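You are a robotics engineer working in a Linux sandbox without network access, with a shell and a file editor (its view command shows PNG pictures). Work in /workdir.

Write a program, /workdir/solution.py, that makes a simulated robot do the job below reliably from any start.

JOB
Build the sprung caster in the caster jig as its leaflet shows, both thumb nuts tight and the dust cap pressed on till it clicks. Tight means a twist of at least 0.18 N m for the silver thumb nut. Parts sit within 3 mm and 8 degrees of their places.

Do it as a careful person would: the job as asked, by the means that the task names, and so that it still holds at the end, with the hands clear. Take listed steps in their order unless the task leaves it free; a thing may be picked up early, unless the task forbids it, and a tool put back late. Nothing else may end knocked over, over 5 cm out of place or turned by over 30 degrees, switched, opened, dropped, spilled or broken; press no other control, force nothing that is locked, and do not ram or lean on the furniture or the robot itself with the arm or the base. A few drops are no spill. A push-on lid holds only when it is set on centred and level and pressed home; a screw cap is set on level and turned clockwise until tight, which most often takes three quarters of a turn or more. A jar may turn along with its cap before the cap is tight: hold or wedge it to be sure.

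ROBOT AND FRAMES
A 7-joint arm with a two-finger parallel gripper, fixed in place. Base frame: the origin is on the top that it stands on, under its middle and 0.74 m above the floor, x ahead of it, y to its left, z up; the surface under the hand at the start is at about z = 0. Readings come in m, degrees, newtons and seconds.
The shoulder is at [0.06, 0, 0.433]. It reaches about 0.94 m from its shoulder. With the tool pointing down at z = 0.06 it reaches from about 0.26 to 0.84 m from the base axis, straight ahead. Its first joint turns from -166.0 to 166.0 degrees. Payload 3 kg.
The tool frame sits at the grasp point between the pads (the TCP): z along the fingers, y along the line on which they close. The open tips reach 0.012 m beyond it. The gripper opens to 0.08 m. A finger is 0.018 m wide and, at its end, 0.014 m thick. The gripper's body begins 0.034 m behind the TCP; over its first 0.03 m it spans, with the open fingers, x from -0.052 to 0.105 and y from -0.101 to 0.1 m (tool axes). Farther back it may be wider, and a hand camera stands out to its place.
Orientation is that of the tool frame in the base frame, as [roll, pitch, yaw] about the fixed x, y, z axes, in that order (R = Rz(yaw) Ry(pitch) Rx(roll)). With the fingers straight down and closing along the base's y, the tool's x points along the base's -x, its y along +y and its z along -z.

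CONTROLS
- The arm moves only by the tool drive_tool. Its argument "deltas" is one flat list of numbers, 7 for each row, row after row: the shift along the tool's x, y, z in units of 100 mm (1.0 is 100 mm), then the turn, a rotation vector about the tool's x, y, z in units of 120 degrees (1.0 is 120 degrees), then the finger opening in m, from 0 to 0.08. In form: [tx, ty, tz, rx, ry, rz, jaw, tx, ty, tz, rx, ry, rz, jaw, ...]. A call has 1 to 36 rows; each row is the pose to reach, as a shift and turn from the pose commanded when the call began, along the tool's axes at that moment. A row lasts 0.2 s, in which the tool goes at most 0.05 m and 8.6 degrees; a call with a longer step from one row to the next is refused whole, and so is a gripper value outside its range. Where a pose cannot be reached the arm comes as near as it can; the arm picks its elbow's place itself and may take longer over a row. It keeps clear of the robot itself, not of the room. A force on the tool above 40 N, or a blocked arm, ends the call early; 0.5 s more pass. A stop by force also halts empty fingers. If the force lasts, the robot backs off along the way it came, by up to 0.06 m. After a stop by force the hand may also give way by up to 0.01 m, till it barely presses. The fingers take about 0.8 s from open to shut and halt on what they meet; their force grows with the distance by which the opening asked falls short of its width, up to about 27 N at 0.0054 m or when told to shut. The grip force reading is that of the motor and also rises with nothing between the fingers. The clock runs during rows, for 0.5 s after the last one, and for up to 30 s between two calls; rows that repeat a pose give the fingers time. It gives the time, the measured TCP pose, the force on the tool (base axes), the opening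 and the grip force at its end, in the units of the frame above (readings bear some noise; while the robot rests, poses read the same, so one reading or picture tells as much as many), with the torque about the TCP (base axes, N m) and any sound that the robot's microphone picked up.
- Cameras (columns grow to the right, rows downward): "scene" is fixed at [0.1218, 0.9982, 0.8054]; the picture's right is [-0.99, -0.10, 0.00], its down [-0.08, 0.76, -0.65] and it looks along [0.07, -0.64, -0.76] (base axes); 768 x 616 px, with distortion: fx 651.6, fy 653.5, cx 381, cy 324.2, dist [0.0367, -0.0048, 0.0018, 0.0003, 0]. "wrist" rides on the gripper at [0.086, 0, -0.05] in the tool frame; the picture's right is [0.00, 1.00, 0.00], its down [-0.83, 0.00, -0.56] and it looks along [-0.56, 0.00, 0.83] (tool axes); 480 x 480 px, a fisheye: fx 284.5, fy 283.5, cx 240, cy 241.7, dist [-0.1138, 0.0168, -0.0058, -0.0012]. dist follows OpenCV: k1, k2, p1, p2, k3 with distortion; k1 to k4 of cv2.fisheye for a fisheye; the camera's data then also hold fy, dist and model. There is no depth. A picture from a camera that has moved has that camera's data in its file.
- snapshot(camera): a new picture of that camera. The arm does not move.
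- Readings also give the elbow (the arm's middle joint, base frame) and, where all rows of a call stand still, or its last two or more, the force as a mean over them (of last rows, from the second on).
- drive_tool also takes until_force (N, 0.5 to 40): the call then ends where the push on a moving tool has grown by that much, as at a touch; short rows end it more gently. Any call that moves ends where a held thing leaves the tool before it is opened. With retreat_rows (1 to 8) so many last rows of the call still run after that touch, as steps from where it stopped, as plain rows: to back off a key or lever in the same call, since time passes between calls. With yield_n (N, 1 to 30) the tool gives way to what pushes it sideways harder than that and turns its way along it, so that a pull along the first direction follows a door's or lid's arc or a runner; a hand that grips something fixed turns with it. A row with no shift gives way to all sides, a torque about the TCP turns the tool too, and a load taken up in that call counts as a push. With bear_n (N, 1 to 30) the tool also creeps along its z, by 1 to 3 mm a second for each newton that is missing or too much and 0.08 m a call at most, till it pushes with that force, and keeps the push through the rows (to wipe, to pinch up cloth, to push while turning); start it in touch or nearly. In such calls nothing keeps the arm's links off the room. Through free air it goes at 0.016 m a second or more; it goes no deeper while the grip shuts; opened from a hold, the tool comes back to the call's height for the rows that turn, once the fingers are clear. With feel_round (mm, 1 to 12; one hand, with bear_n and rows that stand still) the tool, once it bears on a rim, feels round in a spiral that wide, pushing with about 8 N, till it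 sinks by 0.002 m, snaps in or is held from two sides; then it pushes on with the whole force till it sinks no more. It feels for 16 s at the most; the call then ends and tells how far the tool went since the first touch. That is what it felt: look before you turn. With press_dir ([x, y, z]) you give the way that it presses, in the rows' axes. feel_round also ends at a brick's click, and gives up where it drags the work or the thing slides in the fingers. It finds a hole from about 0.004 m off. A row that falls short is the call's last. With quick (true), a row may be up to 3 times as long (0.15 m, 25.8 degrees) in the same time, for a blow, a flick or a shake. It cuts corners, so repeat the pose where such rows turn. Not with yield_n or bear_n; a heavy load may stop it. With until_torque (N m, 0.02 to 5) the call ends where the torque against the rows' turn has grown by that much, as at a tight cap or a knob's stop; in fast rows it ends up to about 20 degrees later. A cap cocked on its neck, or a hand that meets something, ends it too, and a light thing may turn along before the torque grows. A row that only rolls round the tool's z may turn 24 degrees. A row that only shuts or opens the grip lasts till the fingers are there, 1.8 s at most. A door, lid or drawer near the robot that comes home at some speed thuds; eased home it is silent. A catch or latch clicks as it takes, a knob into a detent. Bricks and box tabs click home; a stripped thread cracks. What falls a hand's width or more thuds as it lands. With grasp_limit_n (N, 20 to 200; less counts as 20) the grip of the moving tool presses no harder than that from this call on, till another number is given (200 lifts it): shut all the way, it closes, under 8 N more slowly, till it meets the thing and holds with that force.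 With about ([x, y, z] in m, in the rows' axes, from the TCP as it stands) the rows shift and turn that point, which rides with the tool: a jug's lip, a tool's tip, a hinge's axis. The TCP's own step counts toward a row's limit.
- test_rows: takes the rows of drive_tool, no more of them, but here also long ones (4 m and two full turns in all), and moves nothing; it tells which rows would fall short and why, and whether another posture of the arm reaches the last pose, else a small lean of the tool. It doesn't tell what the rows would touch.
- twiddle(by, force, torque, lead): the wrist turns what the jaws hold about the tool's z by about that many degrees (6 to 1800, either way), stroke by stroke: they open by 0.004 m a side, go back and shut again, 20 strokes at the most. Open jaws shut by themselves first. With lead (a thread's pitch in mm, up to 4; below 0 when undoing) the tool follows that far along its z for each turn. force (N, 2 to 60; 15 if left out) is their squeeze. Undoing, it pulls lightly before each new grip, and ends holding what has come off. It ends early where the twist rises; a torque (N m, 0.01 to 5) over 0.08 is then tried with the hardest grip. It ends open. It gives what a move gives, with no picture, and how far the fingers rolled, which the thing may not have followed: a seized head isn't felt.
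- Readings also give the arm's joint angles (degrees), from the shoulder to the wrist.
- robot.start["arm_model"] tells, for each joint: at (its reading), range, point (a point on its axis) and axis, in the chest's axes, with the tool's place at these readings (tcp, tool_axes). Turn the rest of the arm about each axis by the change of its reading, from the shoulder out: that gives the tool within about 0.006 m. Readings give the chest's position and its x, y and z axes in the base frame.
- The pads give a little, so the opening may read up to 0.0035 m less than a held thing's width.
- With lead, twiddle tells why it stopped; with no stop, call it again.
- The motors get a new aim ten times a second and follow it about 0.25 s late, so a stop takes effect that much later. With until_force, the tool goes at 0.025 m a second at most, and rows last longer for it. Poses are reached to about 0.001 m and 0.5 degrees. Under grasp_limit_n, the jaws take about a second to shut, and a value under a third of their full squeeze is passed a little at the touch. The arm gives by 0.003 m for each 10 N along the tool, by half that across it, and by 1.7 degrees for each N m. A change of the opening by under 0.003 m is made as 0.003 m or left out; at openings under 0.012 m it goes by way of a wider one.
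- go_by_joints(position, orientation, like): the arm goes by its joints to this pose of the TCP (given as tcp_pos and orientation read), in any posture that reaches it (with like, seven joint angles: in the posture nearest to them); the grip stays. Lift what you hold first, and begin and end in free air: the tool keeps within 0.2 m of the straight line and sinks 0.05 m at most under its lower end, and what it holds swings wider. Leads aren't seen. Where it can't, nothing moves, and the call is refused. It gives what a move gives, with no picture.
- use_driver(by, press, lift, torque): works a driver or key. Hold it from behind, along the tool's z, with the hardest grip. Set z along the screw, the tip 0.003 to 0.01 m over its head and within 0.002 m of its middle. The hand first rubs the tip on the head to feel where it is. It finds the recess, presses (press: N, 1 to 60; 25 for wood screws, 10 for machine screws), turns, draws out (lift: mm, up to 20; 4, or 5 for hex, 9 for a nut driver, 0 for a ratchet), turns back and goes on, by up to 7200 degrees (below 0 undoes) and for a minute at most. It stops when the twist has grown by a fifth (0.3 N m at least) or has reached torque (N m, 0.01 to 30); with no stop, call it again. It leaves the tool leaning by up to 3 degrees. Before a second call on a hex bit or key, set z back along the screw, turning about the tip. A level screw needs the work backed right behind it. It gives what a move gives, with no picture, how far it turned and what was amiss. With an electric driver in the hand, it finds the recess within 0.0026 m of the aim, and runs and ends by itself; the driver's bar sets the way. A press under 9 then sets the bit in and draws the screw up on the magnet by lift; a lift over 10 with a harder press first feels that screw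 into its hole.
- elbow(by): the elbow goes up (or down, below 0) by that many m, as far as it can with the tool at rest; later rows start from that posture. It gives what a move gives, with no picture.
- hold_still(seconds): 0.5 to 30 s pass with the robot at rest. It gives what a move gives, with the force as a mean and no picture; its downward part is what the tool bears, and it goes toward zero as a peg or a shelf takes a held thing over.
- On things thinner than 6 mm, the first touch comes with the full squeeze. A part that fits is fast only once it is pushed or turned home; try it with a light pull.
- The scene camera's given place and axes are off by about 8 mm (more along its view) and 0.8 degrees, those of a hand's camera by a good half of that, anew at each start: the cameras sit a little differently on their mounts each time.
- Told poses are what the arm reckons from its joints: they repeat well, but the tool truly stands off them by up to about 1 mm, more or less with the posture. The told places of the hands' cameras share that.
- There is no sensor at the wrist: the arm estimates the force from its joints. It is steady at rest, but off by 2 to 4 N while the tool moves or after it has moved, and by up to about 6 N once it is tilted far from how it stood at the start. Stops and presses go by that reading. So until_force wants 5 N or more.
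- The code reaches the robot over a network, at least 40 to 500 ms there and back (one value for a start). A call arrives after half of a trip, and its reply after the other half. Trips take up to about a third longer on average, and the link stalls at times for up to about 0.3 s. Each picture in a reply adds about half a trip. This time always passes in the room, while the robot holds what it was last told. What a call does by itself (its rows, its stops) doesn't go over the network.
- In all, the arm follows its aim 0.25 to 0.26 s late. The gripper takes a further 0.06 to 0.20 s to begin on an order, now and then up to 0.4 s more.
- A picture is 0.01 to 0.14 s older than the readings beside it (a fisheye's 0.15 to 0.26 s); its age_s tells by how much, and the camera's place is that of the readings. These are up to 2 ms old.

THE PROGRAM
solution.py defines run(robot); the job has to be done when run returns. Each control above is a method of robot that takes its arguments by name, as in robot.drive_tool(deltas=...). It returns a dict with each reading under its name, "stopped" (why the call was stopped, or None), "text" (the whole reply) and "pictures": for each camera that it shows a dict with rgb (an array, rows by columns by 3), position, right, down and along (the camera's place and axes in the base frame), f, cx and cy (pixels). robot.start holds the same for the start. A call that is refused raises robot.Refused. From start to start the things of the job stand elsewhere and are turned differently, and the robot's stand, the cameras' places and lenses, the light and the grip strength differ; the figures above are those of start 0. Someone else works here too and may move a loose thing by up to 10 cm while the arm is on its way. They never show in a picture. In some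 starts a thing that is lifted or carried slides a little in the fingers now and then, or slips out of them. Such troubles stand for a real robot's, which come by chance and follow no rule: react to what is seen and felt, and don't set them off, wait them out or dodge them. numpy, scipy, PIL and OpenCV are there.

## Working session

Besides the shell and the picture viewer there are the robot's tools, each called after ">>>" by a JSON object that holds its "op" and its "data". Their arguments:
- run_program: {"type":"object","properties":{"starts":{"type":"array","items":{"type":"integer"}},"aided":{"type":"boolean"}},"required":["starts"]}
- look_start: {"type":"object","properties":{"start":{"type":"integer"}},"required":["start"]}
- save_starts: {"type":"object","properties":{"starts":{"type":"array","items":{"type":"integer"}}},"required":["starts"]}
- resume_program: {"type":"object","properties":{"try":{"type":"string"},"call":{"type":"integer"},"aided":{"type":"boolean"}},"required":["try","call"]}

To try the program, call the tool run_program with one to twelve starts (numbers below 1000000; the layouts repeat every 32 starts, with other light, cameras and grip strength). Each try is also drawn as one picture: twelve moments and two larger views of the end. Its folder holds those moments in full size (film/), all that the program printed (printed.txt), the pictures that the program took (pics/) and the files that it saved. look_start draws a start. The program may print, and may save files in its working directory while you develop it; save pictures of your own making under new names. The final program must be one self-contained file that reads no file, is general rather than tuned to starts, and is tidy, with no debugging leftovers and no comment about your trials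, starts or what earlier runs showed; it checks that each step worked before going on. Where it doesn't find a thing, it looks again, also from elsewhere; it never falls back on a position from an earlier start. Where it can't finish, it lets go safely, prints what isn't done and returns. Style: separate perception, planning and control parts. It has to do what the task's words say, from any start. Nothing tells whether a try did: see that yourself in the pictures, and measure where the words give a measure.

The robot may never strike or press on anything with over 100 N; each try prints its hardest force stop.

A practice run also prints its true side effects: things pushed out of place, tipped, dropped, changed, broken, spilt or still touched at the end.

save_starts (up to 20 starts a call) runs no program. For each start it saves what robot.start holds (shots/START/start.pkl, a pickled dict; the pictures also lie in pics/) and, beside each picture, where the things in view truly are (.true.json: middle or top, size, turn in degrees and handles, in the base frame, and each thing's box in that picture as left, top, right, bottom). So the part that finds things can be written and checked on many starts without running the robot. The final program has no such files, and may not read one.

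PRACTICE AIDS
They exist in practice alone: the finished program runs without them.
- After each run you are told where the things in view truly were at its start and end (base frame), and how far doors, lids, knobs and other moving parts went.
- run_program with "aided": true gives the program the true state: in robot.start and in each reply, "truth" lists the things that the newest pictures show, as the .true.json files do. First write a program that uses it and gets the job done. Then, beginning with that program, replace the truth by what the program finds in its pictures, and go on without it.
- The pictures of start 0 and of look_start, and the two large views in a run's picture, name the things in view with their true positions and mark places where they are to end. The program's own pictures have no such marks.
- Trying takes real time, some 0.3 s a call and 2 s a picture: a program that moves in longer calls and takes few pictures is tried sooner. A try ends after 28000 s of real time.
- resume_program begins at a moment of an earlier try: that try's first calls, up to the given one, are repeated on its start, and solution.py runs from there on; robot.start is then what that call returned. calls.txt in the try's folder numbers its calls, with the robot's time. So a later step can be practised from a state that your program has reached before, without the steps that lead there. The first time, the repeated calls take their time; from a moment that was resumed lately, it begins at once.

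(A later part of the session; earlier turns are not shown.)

```bash
cd /workdir/src; cat 40_bench.py 42_finding.py
```

```text
# =============================================================================
# What is known about the bench
# =============================================================================

class Thing:
    """A thing on the bench. It is "steady" when it is known to rest squarely, on the floor or in its holder."""

    def __init__(self, kind, where, steady=True, holder=None):
        self.kind, self.pose, self.steady, self.holder = kind, where, steady, holder
        self.shape = SHAPES[kind]
        self.seat = None
        self.failed_grips = []

    @property
    def middle(self):
        return apply(self.pose, self.shape.middle)


class Bench:
    """The jig, the furniture round it and the things found so far."""

    def __init__(self, jig):
        self.jig = jig
        self.things = []
        self.colour = None
        self.empty_holders = set()
        self.last_seen = {}
        self.hauled_from = {}
        self.doubted = []

    def loose(self, kind):
        return [t for t in self.things if t.kind == kind and t.seat is None]

    def fitted(self):
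        return [t for t in self.things if t.seat is not None]

    def open_seats(self):
        return [seat for seat in SEATS if all(t.seat is not seat for t in self.things)]

    def missing(self, kind):
        """How many parts of this kind are still needed but not known to lie anywhere."""
        return sum(seat.kind == kind for seat in self.open_seats()) - len(self.loose(kind))

    def lose(self, thing, point):
        """Strike a part off the record, to be looked for round that point."""
        self.things.remove(thing)
        self.empty_holders.add(thing.holder)
        self.last_seen[thing.kind] = point

    def is_doubted(self, thing):
        return any(distance(thing.middle, point) < 0.015 for point in self.doubted)

    def doubt(self, thing):
        """Have another part looked for, in case this troublesome one is something else."""
        if thing.holder is None and not self.is_doubted(thing):
            self.doubted.append(thing.middle)
            self.lose(thing, thing.middle)

    def move_board(self, board, motion):
        for thing in self.riders(board) + [board]:
            thing.pose = motion @ thing.pose

    def pose_of(self, name):
        """The pose of the jig or of the part in the named seat; while that seat is empty, the pose that it will have."""
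        if name == "jig":
            return self.jig
        seat = next(seat for seat in SEATS if seat.name == name)
        return next((t.pose for t in self.things if t.seat is seat), self.home(seat)[0])

    def home(self, seat):
        """The pose of a part in this seat, and the direction from which it comes in."""
        host = self.pose_of(seat.host)
        return host @ seat.place, host[:3, :3] @ seat.way

    def boards(self):
        return [t for t in self.things if t.kind in KIT]

    def riders(self, board):
        """The parts that lie on this board."""
        size = board.shape.points.max(0)[:2]
        parts = [t for t in self.things if t.seat is None and t.kind not in (*KIT, "leaflet")]
        return [t for t in parts if (np.abs(apply(inverse(board.pose), t.middle)[:2]) < size).all()]

    def board_under(self, thing):
        return next((board for board in self.boards() if thing in self.riders(board)), None)

    def parts_near(self, point, reach):
        """The parts within reach of the point that lie about outside the boards' holders, the nearest first."""
        parts = [t for t in self.things if t.seat is None and t.holder is None and t.kind not in (*KIT, "leaflet")]
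        return sorted((t for t in parts if distance(t.middle, point) < reach), key=lambda t: distance(t.middle, point))

    def foreseen(self, seat):
        """The bench as it will be when it is this seat's turn."""
        future = Bench(self.jig)
        used_up = {s.kind for s in SEATS} - {s.kind for s in SEATS[SEATS.index(seat):]}
        future.things = [t for t in self.things if t.seat is not None or t.kind not in used_up]
        for earlier in SEATS[len(self.fitted()):SEATS.index(seat)]:
            part = Thing(earlier.kind, future.home(earlier)[0])
            part.seat = earlier
            future.things.append(part)
        return future

    def leaflet_poses(self):
        """Where the leaflet stands or, while it hasn't been seen, the foremost places where it might."""
        guesses = [self.jig @ shift(x, 0.3) @ turn("z", a) for x in (-0.03, 0.12) for a in (-12, 12)]
        return [t.pose for t in self.loose("leaflet")] or guesses

    def floor(self, places):
        """The height of the bench, a board or the jig under these places."""
        places = np.asarray(places, float)
        height = np.zeros(places.shape[:-1])
        for shape, where in [(b.shape, b.pose) for b in self.boards()] + [(SHAPES["jig"], self.jig)]:
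            size = shape.bodies[0][1].max(0)
            local = (places[..., :2] - where[:2, 3]) @ where[:2, :2]
            height = np.where((np.abs(local) <= size[:2]).all(-1), size[2], height)
        return height

    def within(self, area, points):
        x, y, _ = np.moveaxis(apply(inverse(self.jig), points), -1, 0)
        return (area[0] < x) & (x < area[1]) & (area[2] < y) & (y < area[3])

    def spots(self, area, spacing=0.025):
        """Points on the floor all over an area of the jig's frame (x0, x1, y0, y1), but for those under furniture."""
        x0, x1, y0, y1 = area
        grid = np.stack(np.meshgrid(np.arange(x0, x1, spacing), np.arange(max(y0, BENCH_FRONT), y1, spacing), [0]), -1)
        points = apply(self.jig, grid.reshape(-1, 3))
        points[:, 2] = self.floor(points) + 0.005
        for shape, where in self.blockers():
            local = apply(inverse(where), points)
            points = points[~shape.hides(local, 100 * UP, -0.005)]
        return points

    def area_round(self, point, half_size):
        x, y, _ = apply(inverse(self.jig), point)
        return x - half_size, x + half_size, y - half_size, y + half_size

    def focus(self, view, point):
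        """The view, for use on what lies at this point: from now on the things round that count as blockers."""
        near = [(t.shape, t.pose) for t in self.things if t.kind != "leaflet"] + [(SHAPES["jig"], self.jig)]
        near = [(shape, where) for shape, where in near if distance(apply(where, shape.middle), point) < shape.radius + 0.1]
        view.blockers += [(shape, where) for shape, where in near if not shape.contains(apply(inverse(where), point))]
        return view

    def scenery(self):
        """The shape and pose of all that is known, and whether parts may lie on top of it."""
        things = [(t.shape, t.pose, t.kind in KIT) for t in self.things]
        return things + [(SHAPES["jig"], self.jig, True), (FIXTURE_SHAPE, self.jig, False), (STAND_SHAPE, np.eye(4), False)]

    def solids(self, without=()):
        """The shape and pose of all that may be touched, and by how much it may be larger than it is thought to be."""
        solids = [(t.shape, t.pose, 0.0) for t in self.things if t.kind != "leaflet" and t not in without]
        solids += [(SHAPES["leaflet"], where, 0.01) for where in self.leaflet_poses()]
        return solids + [(SHAPES["jig"], self.jig, 0.0), (FIXTURE_SHAPE, self.jig, 0.002), (WALL_SHAPE, self.jig, 0.004),
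                         (STAND_SHAPE, np.eye(4), 0.004)]

    def blockers(self):
        """Large things that may stand in the way of a look."""
        leaflets = [(t.shape, t.pose) for t in self.loose("leaflet")]
        return [(FIXTURE_SHAPE, self.jig), (STAND_SHAPE, np.eye(4))] + leaflets


FIXTURE_SHAPE, WALL_SHAPE, STAND_SHAPE = block_shape(FIXTURES), block_shape(WALLS), block_shape(STAND)


class Relief:
    """A map of how high things stand on the bench, each widened by "side" and raised by "up"; what hangs above the ceiling is left out."""

    CORNER, CELLS = np.array([-750, -800, 0]) * MM, np.array([1400, 1350])

    def __init__(self, jig, solids, side=0.0, up=0.0, ceiling=np.inf):
        self.from_base = pose(-self.CORNER) @ inverse(jig)
        self.height = np.full(self.CELLS, up, np.float32)
        for shape, where, doubt in solids:
            for window, lowest, top in self._stamps(shape, (self.from_base @ where).tobytes(), side + doubt, up + doubt):
                if lowest < ceiling:
                    np.maximum(self.height[window], top, out=self.height[window])

    @staticmethod
    @lru_cache(200)
    def _stamps(shape, packed_pose, side, up):
        """For each of the shape's bodies: the cells under it, how low it reaches and its height over those cells."""
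        stamps = []
        for planes, corners in Shape().add(shape, np.frombuffer(packed_pose).reshape(4, 4)).bodies:
            limits = np.array([corners[:, :2].min(0) - side, corners[:, :2].max(0) + side + MM]) / MM
            window = tuple(slice(*ends) for ends in np.clip(limits.astype(int), 0, Relief.CELLS).T)
            x, y = ((ticks + 0.5) * MM for ticks in np.ogrid[window])
            top, bottom = np.full((x.size, y.size), np.inf), -np.inf
            for a, b, c, offset in planes:
                level = offset + np.hypot(side * np.hypot(a, b), up * c) - a * x - b * y
                if c > -1e-4:
                    top = np.minimum(top, level / max(c, 1e-4))
                else:
                    bottom = np.maximum(bottom, level / c)
            stamps.append((window, corners[:, 2].min(), np.where(top >= bottom, top, 0).astype(np.float32)))
        return stamps

    def _height_at(self, x, y):
        column, row = (np.clip((v / MM).astype(np.int32), 0, count - 1) for v, count in zip((x, y), self.CELLS))
        return self.height.take(column * self.CELLS[1] + row)

    def under(self, points):
        """The height under each point."""
        x, y, _ = np.moveaxis(apply(self.from_base, points), -1, 0)
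        return self._height_at(x, y)

    def headroom(self, poses, points):
        """For each pose of a body that is given by points, how far it could sink before it touched something."""
        maps = (self.from_base @ np.reshape(poses, (-1, 4, 4)))[:, :3].astype(np.float32)
        points = np.vstack([points.T, np.ones(len(points))]).astype(np.float32)
        room = np.empty(len(maps))
        for first in range(0, len(maps), 50):
            x, y, z = np.moveaxis(maps[first:first + 50] @ points, 1, 0)
            room[first:first + 50] = (z - self._height_at(x, y)).min(1)
        return room


# =============================================================================
# Perception: finding the boards, the leaflet and the parts
# =============================================================================

# A hue is (log red / green, log blue / green), reckoned from that of the bare bench.
HUES = {"bench": (0, 0), "grey": (0.14, -0.11), "wood": (0.29, -0.37), "red": (0.65, -0.15),
        "yellow": (0.33, -0.75), "green": (-0.35, -0.4)}
COLOUR_OF = {"studded leg": "red", "plain leg": "red", "wheel": "yellow", "spacer": "yellow", "bumper": "green"}
WORK_AREA = (-0.46, 0.46, -0.25, 0.28)


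def bench_colour(bench, views):
    points = bench.spots(WORK_AREA)
    return np.median(np.vstack([sample(view.rgb, view.project(points[view.sees(points)])) for view in views]), 0)


def tones(bench, view):
    """For each pixel whether it is paler than the bench, and the index of the nearest of the hues."""
    if view.tones is None:
        log = np.log((cv2.GaussianBlur(view.rgb.astype(np.float32), (0, 0), 1.0) + 6) / (bench.colour + 6))
        hues = log[..., ::2] - log[..., 1:2]
        view.tones = log.mean(2) > 0.12, np.argmin([((hues - hue) ** 2).sum(2) for hue in HUES.values()], 0).astype(np.uint8)
    return view.tones


def coloured(bench, view, colour):
    return tones(bench, view)[1] == list(HUES).index(colour)


def find_rectangle(bench, views, masks, height, size, area, sides=(1, 1, 1, 1)):
    """The pose of a rectangle that the masks fill, and that they do not overstep at its chosen sides."""
    chart = Chart(bench.jig[:3, 3], 0.65, 0.005)
    image, allowed = chart.merge(views, [mask - 0.5 for mask in masks], height), bench.within(area, chart.points(0))
    window, half, found = Chart((0, 0), np.hypot(*size) / 2 + 0.02, chart.cell), np.array(size) / 2, []
    for facing in heading(bench.jig[:3, 0]) + np.arange(-90, 90, 3):
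        x, y, _ = np.moveaxis(apply(turn("z", -facing), window.points(0)), -1, 0)
        beyond = np.array([-x - half[0], x - half[0], -y - half[1], y - half[1]])
        inside, rim = beyond.max(0) < 0, (beyond.max(0) < 0.02) & (np.array(sides)[beyond.argmax(0)] > 0)
        template = inside / inside.sum() - (rim & ~inside) / (rim & ~inside).sum()
        _, score, _, spot = cv2.minMaxLoc(cv2.filter2D(image, -1, template), allowed.astype(np.uint8))
        found.append((score, shift(*chart.place(spot)) @ turn("z", facing)))
    return max(found, key=lambda f: f[0])[1]


def find_leaflet(bench, views):
    """The leaflet's pose, from its lower edge."""
    pale = [tones(bench, view)[0] & coloured(bench, view, "grey") for view in views]
    strip = find_rectangle(bench, views, pale, 0.002, (0.42, 0.03), (-0.15, 0.25, 0.15, 0.36), (1, 1, 1, 0))
    return fit(SHAPES["leaflet"], views, strip @ shift(y=0.0965 - 0.015), (15, 10, 0, 0, 0, 3), (12, 8, 6, 4, 3))


def find_board(bench, views, kind):
    """A kitting board's pose and the support for it."""
    loaded = Shape().add(SHAPES[kind], np.eye(4))
    for k, (part, place) in enumerate(KIT[kind]):
        if (kind, k) not in bench.empty_holders:
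            loaded.add(SHAPES[part], place)
    wood = [coloured(bench, view, "wood") for view in views]
    for other in bench.boards():
        if other.kind != kind:
            wood = [mask > view.silhouette(other.shape, other.pose) for mask, view in zip(wood, views)]
    rough = find_rectangle(bench, views, wood, 0.01, np.ptp(SHAPES[kind].points, axis=0)[:2], (-0.42, 0.42, -0.25, 0.25))
    rough, _ = fit(SHAPES[kind], views, rough, (8, 8, 0, 0, 0, 3), (8, 6, 4))
    return max((fit(loaded, views, rough @ turn("z", a), (3, 3, 0, 0, 0, 1), (3, 2)) for a in (0, 180)), key=lambda f: f[1])


@lru_cache(None)
def resting_ups(kind):
    """The directions, in its own axes, that can point up while a part that is not round lies on a flat floor."""
    normals, heights = hull_faces(kind)
    ups = []
    for up in (settled(kind, -normal) for normal in normals[np.argsort(heights)]):
        if all(angle_between(up, other) > 30 for other in ups):
            ups.append(up)
    return ups


@lru_cache(None)
def attitudes(kind):
    """Turns that cover the ways in which the part may lie, also propped on the edge of something."""
    if kind in ROUND:
        rings = [(0, 1), (25, 6), (48, 10), (70, 12), (90, 16), (110, 12), (132, 10), (155, 6), (180, 1)]
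        rings = rings[:5] if kind in END_FOR_END else rings
        return [turn("z", 360 * k / count) @ turn("y", tilt) for tilt, count in rings for k in range(count)]
    return [turn("z", facing) @ turn_onto(up, UP) for up in resting_ups(kind) for facing in range(0, 360, 10)]


def set_on_floor(bench, shape, attitude, place):
    """The pose with this attitude and its middle over the place, with its lowest point on the floor there."""
    lowest = ((shape.points - shape.middle) @ attitude[2, :3]).min()
    return pose((*place[:2], bench.floor(place[:2]) - lowest), attitude[:3, :3]) @ pose(-shape.middle)


def signs_of(bench, view, kind):
    """Where the picture has this kind's colour or, if it has none to speak of, edges; known things are left out."""
    known = np.zeros_like(view.usable)
    for shape, where, is_floor in bench.scenery():
        known |= view.silhouette(shape, where, first_body=is_floor)
        if is_floor:
            index, pixel, _, _ = edges_in_view(shape, view, inverse(view.pose) @ where)
            ends = view.project(apply(where, shape.points[index, None] + shape.spans[index, None] * [[-0.5], [0.5]]))
            cv2.polylines(known, ends.round().astype(np.int32), False, 1)
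    signs = coloured(bench, view, COLOUR_OF[kind]) if kind in COLOUR_OF else np.clip(view.edge_maps().max(0) / 255 - 0.15, 0, 1)
    return signs * (cv2.dilate(known | (view.usable == 0), np.ones((7, 7))) == 0)


def likely_places(bench, views, kind, area):
    """Points at which a part of this kind may lie, the likeliest first."""
    x0, x1, y0, y1 = area
    chart = Chart(apply(bench.jig, [(x0 + x1) / 2, (y0 + y1) / 2, 0]), np.hypot(x1 - x0, y1 - y0) / 2, 0.004)
    heights = bench.floor(chart.places) + 0.01
    size = min(SHAPES[kind].radius, 0.03) / chart.cell
    merged = chart.merge(views, [signs_of(bench, view, kind) for view in views], heights)
    merged = cv2.GaussianBlur(merged * bench.within(area, chart.points(0)), (0, 0), size / 2)
    peaks = (merged == ndimage.maximum_filter(merged, int(2 * size) + 1)) & (merged > 0.08)
    return chart.points(heights)[peaks][np.argsort(-merged[peaks])]


def best_shift(shape, view, where, reach):
    """Slide the shape's outline over the picture. Returns the score and the pose, at the same height, of the best match."""
    _, pixel, normal, weight = edges_in_view(shape, view, inverse(view.pose) @ where)
    if len(pixel) < 8:
        return 0.0, where
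    maps, thin = view.edge_maps(), slice(None, None, len(pixel) // 120 + 1)
    direction = np.round(np.arctan2(normal[thin, 1], normal[thin, 0]) / (np.pi / 8)).astype(int) % 8
    steps = np.arange(-reach, reach + 1, 1 + reach // 9)
    column, row = (np.clip(np.round(pixel[thin, k, None]).astype(int) + steps, 0, maps.shape[2 - k] - 1) for k in (0, 1))
    nearness = maps[direction[:, None, None], row[:, :, None], column[:, None, :]]
    score = np.tensordot(weight[thin] / weight[thin].sum() / 255, nearness, 1)
    down, across = np.unravel_index(score.argmax(), score.shape)
    middle = apply(where, shape.middle)
    matched = view.at_height(view.project(middle) + (steps[across], steps[down]), middle[2])
    return float(score.max()), moved(where, matched - middle)


def colour_share(bench, views, kind, where):
    """How much of the part's silhouette has the part's colour."""
    masks = [view.silhouette(SHAPES[kind], where) & view.usable for view in views]
    colours = [COLOUR_OF[kind]] if kind in COLOUR_OF else ["grey", "bench"]
    hits = [(coloured(bench, view, colour) & mask).sum() for view, mask in zip(views, masks) for colour in colours]
    return sum(hits) / (sum(mask.sum() for mask in masks) + 1)


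def lying_flat(bench, kind, where):
    """The nearest pose in which the part rests squarely on the floor, or None if it is far from any."""
    shape, up = SHAPES[kind], where[2, :3]
    rest = settled(kind, up)
    if kind in ROUND:
        rest = apply(turn(np.cross(UP, up) + 1e-9, angle_between(rest, UP)), UP)
    flat = set_on_floor(bench, shape, where @ turn_onto(rest, up), apply(where, shape.middle))
    close = angle_between(up, rest) < 15 and distance(apply(flat, shape.middle), apply(where, shape.middle)) < 0.005
    return flat if close else None


class Sighting:
    """A pose in which the pictures show a part, how well they bear it out, and whether it rests squarely."""

    def __init__(self, bench, views, kind, guess):
        shape = SHAPES[kind]
        self.pose, self.support = fit(shape, views, guess, (6, 6, 4, 10, 10, 10), (6, 5, 4, 3, 2, 2), slack=0.2)
        flat = lying_flat(bench, kind, self.pose)
        self.flat = False
        if flat is not None:
            flat, support = fit(shape, views, flat, (4, 4, 0, 0, 0, 8), (4, 3, 2, 2), slack=0.2)
            may_be_propped = np.ptp(bench.floor(apply(flat, shape.points))) > 0
            if support > self.support * (0.95 if may_be_propped else 0.72):
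                self.pose, self.support, self.flat = flat, support, True
        self.middle = apply(self.pose, shape.middle)
        outline = apply(self.pose, shape.points)
        sunk = bench.floor(outline).min() - outline[:, 2].min()
        self.merit = (self.support + 0.08 * self.flat) * min(1.0, colour_share(bench, views, kind, self.pose) / 0.4)
        self.merit *= np.interp(sunk, (0.002, 0.012), (1, 0.3))


def shows_well(view, point):
    return view.sees(point[None])[0] and angle_between(view.eye - point, UP) < 50


def match_attitudes(bench, view, kind, place):
    """The poses about that place whose outlines suit one picture best."""
    shape = SHAPES[kind]
    reach = int(np.clip(0.7 * shape.radius * view.focal[0] / distance(view.eye, place), 5, 30))
    matches = [best_shift(shape, view, set_on_floor(bench, shape, attitude, place), reach) for attitude in attitudes(kind)]
    matches = sorted(matches, key=lambda match: -match[0])[:3]
    if kind not in ROUND:
        tilts = [turn((np.cos(a), np.sin(a), 0), 7 * k) for k in (1, 2, 3) for a in np.arange(6 * k) * np.pi / 3 / k]
        middle = apply(matches[0][1], shape.middle)
        tilted = [best_shift(shape, view, turned_about(middle, tilt, matches[0][1]), reach // 2) for tilt in tilts]
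        matches = matches[:2] + sorted(tilted, key=lambda match: -match[0])[:2]
    return [where for score, where in matches if score > 0.15]


def examine(bench, views, kind, place):
    """The best sighting of a part of this kind about that place, or None."""
    views = sorted((view for view in views if shows_well(view, place)), key=lambda view: distance(view.eye, place))[:3]
    guesses = [where for view in views[:2] for where in match_attitudes(bench, view, kind, place)]
    return max((Sighting(bench, views, kind, where) for where in guesses), key=lambda s: s.merit, default=None)


def sightings(bench, views, kind, area):
    """Sightings of parts of this kind that are not on record, the most convincing first."""
    places = likely_places(bench, views, kind, area)[:bench.missing(kind) + 4]
    found = [s for s in (examine(bench, views, kind, place) for place in places) if s is not None and s.merit > 0.35]
    taken = Relief(bench.jig, bench.solids(bench.boards()), 0.004)
    found = [s for s in found if taken.under(s.middle) < s.middle[2] - 0.002]
    found.sort(key=lambda s: -s.merit)
    return [s for k, s in enumerate(found) if all(distance(s.middle, other.middle) > SHAPES[kind].radius for other in found[:k])]


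def take_stock(bench, views):
    """Renew the record of all that is not yet fitted, from pictures of the whole bench."""
    bench.colour = bench_colour(bench, views)
    bench.things = bench.fitted()
    leaflet, support = find_leaflet(bench, views)
    if support > 0.25:
        bench.things.append(Thing("leaflet", leaflet))
        for view in views:
            view.blockers.append((SHAPES["leaflet"], leaflet))
    for kind, holders in KIT.items():
        board, support = find_board(bench, views, kind)
        if support > 0.35:
            parts = [Thing(part, board @ place, holder=(kind, k)) for k, (part, place) in enumerate(holders)]
            bench.things += [Thing(kind, board)] + [part for part in parts if part.holder not in bench.empty_holders]
    for kind in sorted({seat.kind for seat in SEATS}, key=lambda kind: -SHAPES[kind].radius):
        if bench.missing(kind) > 0:
            found = [s for s in sightings(bench, views, kind, WORK_AREA) if s.merit > 0.5]
            bench.things += [Thing(kind, s.pose, steady=False) for s in found[:bench.missing(kind)]]
```

```bash
cd /workdir/src; cat 44_tracking.py 45_seats.py 50_kinematics.py 55_clearance.py 60_routes.py
```

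```text
# =============================================================================
# Perception: following parts whose pose is roughly known
# =============================================================================

def support_for(shape, view, where):
    """How well one picture bears out the shape in just this pose."""
    return fit(shape, [view], where, (0.5,) * 6, (2,), slack=0.2)[1]


def track(thing, views, reach=0):
    """Refine a loose part's pose, which may be that many pixels out. Tells whether the newest picture allows it to be there."""
    shape, view = thing.shape, views[-1]
    if edges_in_view(shape, view, inverse(view.pose) @ thing.pose)[3].sum() < 12:
        return not reach
    spread = (5, 5, 0.7, 0.5, 0.5, 4) if thing.steady else (4, 4, 2, 3, 3, 4)
    guesses = [(thing.pose, (3, 2, 2)), (best_shift(shape, view, thing.pose, reach or 6)[1], (5, 4, 3, 2, 2))]
    found = [fit(shape, views, guess, spread, reaches, slack=0.3)[0] for guess, reaches in guesses]
    supports = [support_for(shape, view, where) for where in found]
    if max(supports) < (0.4 if reach else 0.3):
        return False
    thing.pose = found[int(supports[1] > supports[0] + 0.03)]
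    return True


def track_together(things, view, spread, reach):
    """Renew the poses of things that move as one and may be that many pixels out. Tells whether the picture bears them out."""
    whole, base = Shape(), things[0].pose
    for thing in things:
        whole.add(thing.shape, inverse(base) @ thing.pose)
    near = fit(whole, [view], base, spread, (4, 3, 2, 2), slack=0.3)
    far = fit(whole, [view], best_shift(whole, view, base, reach)[1], spread, (6, 4, 3, 2, 2), slack=0.3)
    where, support = far if far[1] > near[1] + 0.03 else near
    for thing in things if support > 0.4 else ():
        thing.pose = where @ inverse(base) @ thing.pose
    return support > 0.4


def track_board(bench, view, board):
    return track_together([board] + bench.riders(board), view, (5, 5, 0, 0, 0, 3), 16)


def track_assembly(bench, view, seat):
    """Renew the pose of what carries this seat, and tell whether it shows. The leg has play in the jig, and the crown on its stud."""
    parts = sorted(bench.fitted(), key=lambda thing: SEATS.index(thing.seat))
    shows = not parts or track_together(parts, view, (2, 2, 0.1, 0.1, 0.1, 2), 8)
    if seat.host == "crown":
        on_crown = [thing for thing in parts if "crown" in (thing.kind, thing.seat.host)]
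        view.blockers += [(thing.shape, thing.pose) for thing in parts if thing not in on_crown]
        track_together(on_crown, view, (0.5, 0.5, 0.1, 0.1, 0.1, 2), 2)
    return shows


def track_in_hand(shape, view, in_hand, spread):
    """A held part's pose in the tool's frame, and the support for it."""
    where, support = fit(shape, [view], view.tool @ in_hand, spread, (5, 4, 3, 2, 2), view.tool, 0.3)
    return inverse(view.tool) @ where, support


def slid_in_hand(shape, view, in_hand):
    """The likeliest pose in the tool's frame of a part that may have slid or tipped between the pads, and the support for it."""
    guesses = [shift(x, 0, z) @ turn("y", tip) @ in_hand
               for x in (0, -0.003, 0.003) for z in (0, 0.003, 0.006, 0.01) for tip in (0, -8, 8)]
    guesses.sort(key=lambda guess: -best_shift(shape, view, view.tool @ guess, 2)[0])
    return max((track_in_hand(shape, view, guess, (1.5, 0.3, 2, 0.3, 5, 0.3)) for guess in guesses[:5]), key=lambda f: f[1])


def gap_in_seat(bench, views, seat):
    """How far a part stands out of this seat, its pose, and the support for that."""
    home, way = bench.home(seat)
    axes, found = frame((0, 0, 0), way), []
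    for gap in np.arange(0, seat.lead + 0.003, 0.003):
        where, support = fit(SHAPES[seat.kind], views, pose(way * gap) @ home, (0.4, 0.4, 1.5, 0.3, 0.3, 2), (3, 2, 2), axes, 0.2)
        found.append((support + 0.1 * (gap == 0), where, support))
    _, where, support = max(found, key=lambda f: f[0])
    return float((where - home)[:3, 3] @ way), where, support


# =============================================================================
# The leaflet: which part goes where, in which order
# =============================================================================

class Seat:
    """A part's place on the thing that takes it.

    The part comes in against the direction "way" (in the host's axes), first meets its stud "lead" mm
    before it is home, and may be let go up to "drop" mm short, to slide down by itself. A push of
    "force" newtons brings it to "bottom" mm from home, while the host may give by "play" mm.
    A ring that may stick is pressed down afterwards, till the fingertips are "top" mm above its place.
    """

    def __init__(self, name, kind, host, place, lead, drop=0.0, way=UP, bottom=0.0, play=2.0, force=8.0, top=0.0):
        self.name, self.kind, self.host, self.way = name, kind, host, np.array(way, float)
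        self.place = pose(np.array(place) * MM) @ (np.eye(4) if self.way[2] else ALONG_X)
        self.lead, self.drop, self.bottom, self.play, self.top = np.array([lead, drop, bottom, play, top]) * MM
        self.force = force


SEATS = [
    Seat("studded leg", "studded leg", "jig", (-31.1, -1.4, JIG_TOP), 9),
    Seat("lower spacer", "spacer", "studded leg", (*AXLE, 10), 57, 40),
    Seat("lower bearing", "bearing", "studded leg", (*AXLE, 17.5), 49, 35),
    Seat("crush tube", "tube", "studded leg", (*AXLE, 26), 42, 25),
    Seat("wheel", "wheel", "studded leg", (*AXLE, 26), 52),
    Seat("upper bearing", "bearing", "studded leg", (*AXLE, 34.5), 32, 10, top=6.5),
    Seat("upper spacer", "spacer", "studded leg", (*AXLE, 42), 25, 12, top=4),
    Seat("crown", "crown", "studded leg", (*PIVOT, 6), 57),
    Seat("bumper", "bumper", "studded leg", (*PIN, 25.5), 46.5, 15),
    Seat("plain leg", "plain leg", "studded leg", (*AXLE, 46), 17),
    Seat("axle nut", "nut", "studded leg", (*AXLE, 60), 11, bottom=7),
    Seat("pivot nut", "nut", "studded leg", (*PIVOT, 60), 11, bottom=7),
    Seat("barrel", "barrel", "crown", (61, 0, STEM_HEIGHT), 46, way=(1, 0, 0), play=4, force=14),
    Seat("dust cap", "cap", "crown", (88, 0, STEM_HEIGHT), 10, way=(1, 0, 0), bottom=3, play=3),
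]


# =============================================================================
# Planning: the arm's kinematics
# =============================================================================

class Kinematics:
    """The arm's chain, from the model that the robot gives at the start. It works on many poses at once."""

    def __init__(self, start):
        model = start["arm_model"]
        chest = pose(start["chest position"], np.array(start["chest axes"], float).T)
        self.at = np.radians(model["at"])
        low, high = np.array(model["range"], float).T
        spare = np.array([5, 5, 5, 2, 5, 3, 10])
        self.low, self.high = np.radians(low + spare), np.radians(high - spare)
        self.low[3] = np.radians(38)
        self.points = apply(chest, model["point"])
        self.axes = unit(np.array(model["axis"]) @ chest[:3, :3].T)
        self.screws = np.zeros((7, 4, 4))
        self.screws[:, :3, :3] = np.cross(np.eye(3), self.axes[:, None])
        self.screws[:, :3, 3] = np.cross(self.points, self.axes)
        self.tool = measured_pose(start)
        self.shoulder = self.points[1]

    def chain(self, joints):
        """For rows of joint angles: the tool's poses, and each joint's point and axis."""
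        link, points, axes = np.tile(np.eye(4), (len(joints), 1, 1)), [], []
        for angle, point, axis, screw in zip((joints - self.at).T[..., None, None], self.points, self.axes, self.screws):
            points.append(link[:, :3, :3] @ point + link[:, :3, 3])
            axes.append(link[:, :3, :3] @ axis)
            link = link @ (np.eye(4) + np.sin(angle) * screw + (1 - np.cos(angle)) * (screw @ screw))
        return link @ self.tool, np.stack(points, 1), np.stack(axes, 1)

    def _step(self, joints, targets, tidy):
        """One step toward the targets. Returns the new joint angles and how far off the old ones were."""
        tools, points, axes = self.chain(joints)
        turning = Rotation.from_matrix(targets[:, :3, :3] @ tools[:, :3, :3].transpose(0, 2, 1)).as_rotvec()
        error = np.hstack([targets[:, :3, 3] - tools[:, :3, 3], 0.3 * turning])
        miss = np.linalg.norm(error, axis=1)
        error = (error * 0.12 / np.maximum(miss, 0.12)[:, None])[..., None]
        effects = np.concatenate([np.cross(axes, tools[:, None, :3, 3] - points), 0.3 * axes], 2)
        wish, free = -tidy * joints * [0, 0, 0.15, 0, 0.05, 0, 0], np.ones_like(joints)
        for _ in range(2):
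            rows = effects * free[..., None]
            jacobian = rows.transpose(0, 2, 1)
            weights = np.linalg.solve(jacobian @ rows + 2e-4 * np.eye(6), error - jacobian @ wish[..., None])
            change = wish * free + (rows @ weights)[..., 0]
            free[((joints <= self.low) & (change < 0)) | ((joints >= self.high) & (change > 0))] = 0
        return np.clip(joints + change, self.low, self.high), miss

    def solve(self, targets):
        """Joint angles for each target in the plain elbow-up posture, with room to spare; NaN where there are none."""
        targets = np.reshape(targets, (-1, 4, 4))
        joints = np.tile(np.radians([0, 30, 0, 125, 0, 25, 0]), (len(targets), 1))
        joints[:, 0], joints[:, 6] = np.radians(self.bearing(targets[:, :3, 3])), -np.radians(self.twist(targets))
        unsolved = np.arange(len(targets))
        for step in range(25):
            if len(unsolved):
                joints[unsolved], miss = self._step(joints[unsolved], targets[unsolved], step < 6)
                unsolved = unsolved[(miss > 0.001) | (step < 6)]
        joints[unsolved] = np.nan
        return joints

    def bearing(self, positions):
        return heading(np.asarray(positions) - self.shoulder)

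    def twist(self, tools):
        """How far the hand is turned about its own z from facing away from the shoulder."""
        x, z = tools[..., :3, 0], tools[..., :3, 2]
        level_x = x + x[..., 2:] * (z - UP) / np.maximum(1 - z[..., 2:], 1e-6)
        return (heading(-level_x) - self.bearing(tools[..., :3, 3]) + 125) % 360 - 125


def measured_pose(reading):
    return pose(reading["tcp_pos"], Rotation.from_euler("xyz", reading["orientation"], degrees=True).as_matrix())


def hand_pose(position, facing, pitch=0.0):
    """Fingers down, the camera looking along the heading; a pitch above 0 lifts the camera's side."""
    return pose(position) @ turn("z", facing) @ turn("y", pitch) @ pose(axes=np.diag([-1.0, 1.0, -1.0]))


# =============================================================================
# Planning: keeping clear of things
# =============================================================================

# Margins are the gaps to be kept beside things and above them.
BARE, CLOSE, TIGHT = (0.0, 0.0), (0.0005, 0.0005), (0.002, 0.0015)
FAIR, ROOMY, WIDE = (0.004, 0.0015), (0.007, 0.0015), (0.012, 0.015)
HAND_POINTS = np.vstack([block_surface(block, 7 if block[5] > -100 else 20) for block in HAND_BODY]
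                        + [apply(CAMERA_HOUSING[1], block_surface(CAMERA_HOUSING[0], 7))])
ARM_BALL = 0.075 * unit([(x, y, z) for x in range(-2, 3) for y in range(-2, 3) for z in (-2, -1, 0)])


@lru_cache(64)
def hand_points(opening):
    """Points all over the hand, in the tool's frame."""
    return np.vstack([HAND_POINTS] + [block_surface(block, 4) for block in finger_blocks(opening)])


class Obstacles:
    """Everything that the arm must keep off. Since all of it is a relief, the hand's way straight up is always free."""

    def __init__(self, bench, without=(), only=None):
        self.bench = bench
        self.solids = bench.solids(without) if only is None else [(t.shape, t.pose, 0.0) for t in only]
        self._reliefs = {}

    def relief(self, margin):
        if margin not in self._reliefs:
            self._reliefs[margin] = Relief(self.bench.jig, self.solids, *margin)
        return self._reliefs[margin]

    def headroom(self, tools, opening, margin, load=None):
        """How far the hand, and a load given as points in its frame, could sink from each pose and still keep the margin."""
        tools = np.reshape(tools, (-1, 4, 4))
        openings, room = np.broadcast_to(opening, len(tools)), np.zeros(len(tools))
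        for opening in np.unique(openings):
            points = hand_points(round(opening, 3))
            points = points if load is None else np.vstack([points, load])
            room[openings == opening] = self.relief(margin).headroom(tools[openings == opening], points)
        return room

    def overhang(self, points):
        """Tell whether anything hangs over a part with these points; the points may also come for several of its poses."""
        lower = Relief(self.bench.jig, self.solids, *ROOMY, ceiling=points[..., 2].max())
        return (self.relief(ROOMY).under(points) > lower.under(points)).any(-1)

    def way_out(self, tool, opening, load):
        """The nearest pose of the tool, just clear of the floor, from which its load can rise without catching on anything."""
        steps = np.vstack([[0, 0]] + [circle(radius, count=16) for radius in (0.01, 0.02, 0.03, 0.045)])
        tools = moved(np.tile(tool, (len(steps), 1, 1)), np.column_stack([steps, np.full(len(steps), 0.005)]))
        points = load @ tool[:3, :3].T + tools[:, None, :3, 3]
        ground = Relief(self.bench.jig, self.solids, *CLOSE, ceiling=points[..., 2].max())
        overhung = self.overhang(points)
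        free = ~overhung & (ground.under(points) < points[..., 2]).all(1) & (self.headroom(tools, opening, TIGHT) > 0)
        return tools[free.argmax()] if overhung[0] and free.any() else None

    def strain(self, kinematics, tools):
        """A cost for the arm's posture at each pose: infinite if it is out of reach or the forearm would touch something."""
        joints = kinematics.solve(tools)
        _, points, _ = kinematics.chain(np.nan_to_num(joints))
        spine = points[:, 5:6] + np.array([[0], [0.15], [0.3]]) * (points[:, 3:4] - points[:, 5:6])
        skin = spine[:, :, None] + ARM_BALL
        over_stand = np.linalg.norm(skin[..., :2], axis=-1) < 0.18
        clear = ((skin[..., 2] > self.relief(WIDE).under(skin)) | over_stand).all((1, 2))
        cost = (joints[:, 2] / np.radians(50)) ** 2 + (joints[:, 4] / np.radians(60)) ** 2
        return np.where(clear & np.isfinite(cost), cost, np.inf)


# =============================================================================
# Planning: routes and places to look from
# =============================================================================

ROW_TIME, ROW_TURN = 0.2, 8.0
CAMERA_PLACE, CAMERA_TILT = np.array([0.086, 0.0, -0.05]), 34.2


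def line(start, end, speed):
    """The rows of a straight move."""
    turning = np.linalg.norm(rotation_vector(inverse(start) @ end)) / ROW_TURN
    count = int(np.ceil(max(distance(start[:3, 3], end[:3, 3]) / (speed * ROW_TIME), turning, 1) - 1e-6))
    return [between(start, end, (k + 1) / count) for k in range(count)]


def looking_at(point, facing, pitch, slant, range_):
    """The tool's pose from which the camera sees the point that far off, slant degrees from straight down."""
    hand = hand_pose((0, 0, 0), facing, pitch)
    sight = apply(turn("z", facing) @ turn("y", -slant), -UP)
    return pose(np.asarray(point) - range_ * sight - apply(hand, CAMERA_PLACE)) @ hand


def in_sight(bench, tool, points, farthest):
    """Which of the points the hand's camera would show well: from above, not too far off and with nothing in front."""
    camera = tool @ pose(CAMERA_PLACE) @ turn("y", -CAMERA_TILT)
    sight = apply(inverse(camera), points)
    length = np.linalg.norm(sight, axis=1)
    seen = (sight[:, 2] > 0.72 * length) & (sight[:, 0] > -0.22 * length) & (length < farthest)
    seen &= camera[2, 3] - points[:, 2] > 0.75 * length
    for shape, where in bench.blockers():
        seen[seen] = ~shape.hides(apply(inverse(where), points[seen]), apply(inverse(where), camera[:3, 3]))
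    return seen


def roof_corners(heights):
    """Where the lowest profile that bends only downward, and is nowhere under these heights, has its corners."""
    corners = [0]
    while corners[-1] < len(heights) - 1:
        ahead = heights[corners[-1] + 1:] - heights[corners[-1]]
        slopes = ahead / np.arange(1, len(ahead) + 1)
        corners.append(corners[-1] + 1 + np.flatnonzero(slopes > slopes.max() - 1e-9)[-1])
    return corners


@lru_cache(None)
def ways_to_look(range_, slant):
    """Tool poses that look at the origin, and a cost for how far each is from the wished view along x."""
    options = [(looking_at((0, 0, 0), swing, pitch, slant + flatter, range_ + farther),
                abs(swing) / 60 + abs(pitch) / 25 + flatter / 15 + farther / 0.04)
               for swing in range(-180, 180, 30) for pitch in (0, -15, 15, -30) for flatter in (0, 15, 30)
               for farther in (0, 0.04, 0.09) if -18 < CAMERA_TILT - pitch - slant - flatter < 34]
    return np.array([tool for tool, _ in options]), np.array([cost for _, cost in options])


def cheapest(costs):
    """The indices of the finite costs, the lowest first."""
    order = np.argsort(costs, kind="stable")
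    return order[np.isfinite(costs[order])]


class Router:
    """Finds ways for the hand that the arm can follow and that touch nothing."""

    SPEED = 0.2

    def __init__(self, kinematics):
        self.kinematics = kinematics

    def _polar(self, tool):
        """Radius, bearing, height, twist and lean: in these terms a straight line swings round the shoulder."""
        kin = self.kinematics
        bearing, twist = kin.bearing(tool[:3, 3]), kin.twist(tool)
        lean = rotation_vector(inverse(hand_pose((0, 0, 0), bearing + twist)) @ pose(axes=tool[:3, :3]))
        return np.array([distance(tool[:2, 3], kin.shoulder[:2]), bearing, tool[2, 3], twist, *lean])

    def _cartesian(self, polar):
        radius, bearing, height, twist = polar[:, :4].T
        tools = np.tile(hand_pose(self.kinematics.shoulder * [1, 1, 0], 0), (len(polar), 1, 1))
        facing = Rotation.from_rotvec(np.outer(bearing + twist, UP), degrees=True).as_matrix()
        tools[:, :3, :3] = facing @ tools[:, :3, :3] @ Rotation.from_rotvec(polar[:, 4:], degrees=True).as_matrix()
        return moved(tools, np.column_stack([radius * np.cos(np.radians(bearing)), radius * np.sin(np.radians(bearing)), height]))

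    def _steps(self, a, b, length, degrees):
        """Even steps from a to b in polar terms, none of which shifts or turns the hand by more than that."""
        tools = self._cartesian(np.linspace(a, b, 11))
        shifts = distance(tools[1:, :3, 3], tools[:-1, :3, 3])
        turns = Rotation.from_matrix(tools[1:, :3, :3] @ tools[:-1, :3, :3].transpose(0, 2, 1)).magnitude()
        count = int(np.ceil(10 * max(shifts.max() / length, np.degrees(turns.max()) / degrees) - 1e-6))
        return np.linspace(a, b, count + 1)[1:]

    def _over_things(self, obstacles, stops, opening, load, squeeze):
        """The corners of a way through the stops that is raised as far as it must be.

        With squeeze, it may pass things closely near its ends, which lets it leave the foot of a wall.
        """
        legs = [stops[:1]] + [self._steps(a, b, 0.01, 4) for a, b in zip(stops, stops[1:])]
        way = np.vstack(legs)
        room = obstacles.headroom(self._cartesian(way), opening, WIDE, load)
        if squeeze:
            ends = np.r_[:min(4, len(way)), -min(4, len(way)):0]
            room[ends] = obstacles.headroom(self._cartesian(way[ends]), opening, TIGHT, load) - WIDE[1]
        heights = way[:, 2] + np.ceil(np.maximum(-room, 0) / 0.01) * 0.01
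        corners = roof_corners(heights)
        way[:, 2] = np.interp(np.arange(len(way)), corners, heights[corners])
        return way[np.union1d(corners, np.cumsum([len(leg) for leg in legs]) - 1)]

    def routes(self, obstacles, start, goal, opening, load=None):
        """Clear ways from start to goal as rows, the most direct first."""
        a, b = self._polar(start), self._polar(goal)
        detours = [[], *([[np.clip(p[0], near, far), p[1], max(p[2], low), p[3], *p[4:] * leaning] for p in (a, b)]
                         for near, far, low, leaning in ((0.33, 0.70, 0, 1), (0.36, 0.62, 0.15, 0)))]
        options = []
        for squeeze in (False, True):
            for rank, vias in enumerate(detours):
                corners = self._over_things(obstacles, np.array([a, *vias, b]), opening, load, squeeze)
                options.append((rank + 2 * squeeze + corners[:, 2].max() / 0.05, corners))
        for _, corners in sorted(options, key=lambda option: option[0]):
            stops = [a, *corners, b]
            rows = np.vstack([self._steps(p, q, self.SPEED * ROW_TIME, ROW_TURN) for p, q in zip(stops, stops[1:])] + [b])
            path = self._cartesian(rows)
            if np.isfinite(obstacles.strain(self.kinematics, path[1:] if len(path) > 1 else path)).all():
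                yield list(path)

    def rate_views(self, obstacles, tools, costs, opening):
        """The costs of looking from these poses, with the arm's strain added; infinite where the hand has no room."""
        costs = np.where(obstacles.headroom(tools, opening, WIDE) > 0.005, costs, np.inf)
        free = np.isfinite(costs)
        costs[free] += obstacles.strain(self.kinematics, tools[free])
        return costs

    def viewpoints(self, obstacles, point, facing, range_, slant, opening):
        """Tool poses that give a clear sight of the point, those nearest to the wished view first."""
        tools, costs = ways_to_look(range_, slant)
        tools = pose(point) @ turn("z", facing) @ tools
        surround = point + np.vstack([np.column_stack([circle(0.015, count=6), np.zeros(6)]), [0, 0, 0]])
        sight = (tools[:, :3, :3] @ CAMERA_PLACE + tools[:, :3, 3])[:, None, None] - surround[:, None]
        rays = surround[:, None] + np.linspace(0.15, 0.9, 16)[:, None] * sight
        hidden = (rays[..., 2] < obstacles.relief(BARE).under(rays)).any(2).mean(1)
        return tools[cheapest(self.rate_views(obstacles, tools, costs + 6 * hidden, opening))]

    def lookouts(self, obstacles, start, points, range_, opening):
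        """Tool poses from which many of the points show, the most rewarding first, each with those that it shows."""
        kin = self.kinematics
        aims = points[np.unique(np.round(points[:, :2] / (0.25 * range_)), axis=0, return_index=True)[1]]
        stances = ((0, 10, 10), (0, -10, 30), (70, 10, 10), (-70, 10, 10), (110, 0, 25), (-100, 0, 25))
        tools = np.array([looking_at(aim, kin.bearing(aim) + twist, pitch, slant, range_)
                          for aim in aims for twist, pitch, slant in stances])
        effort = 4 + 4 * distance(start[:3, 3], tools[:, :3, 3]) + np.abs(kin.twist(tools) - kin.twist(start)) / 100
        effort = self.rate_views(obstacles, tools, effort, opening)
        options = [(in_sight(obstacles.bench, tools[k], points, 1.3 * range_), k) for k in cheapest(effort)]
        return [(tools[k], seen) for seen, k in sorted(options, key=lambda option: -option[0].sum() / effort[option[1]])]
```

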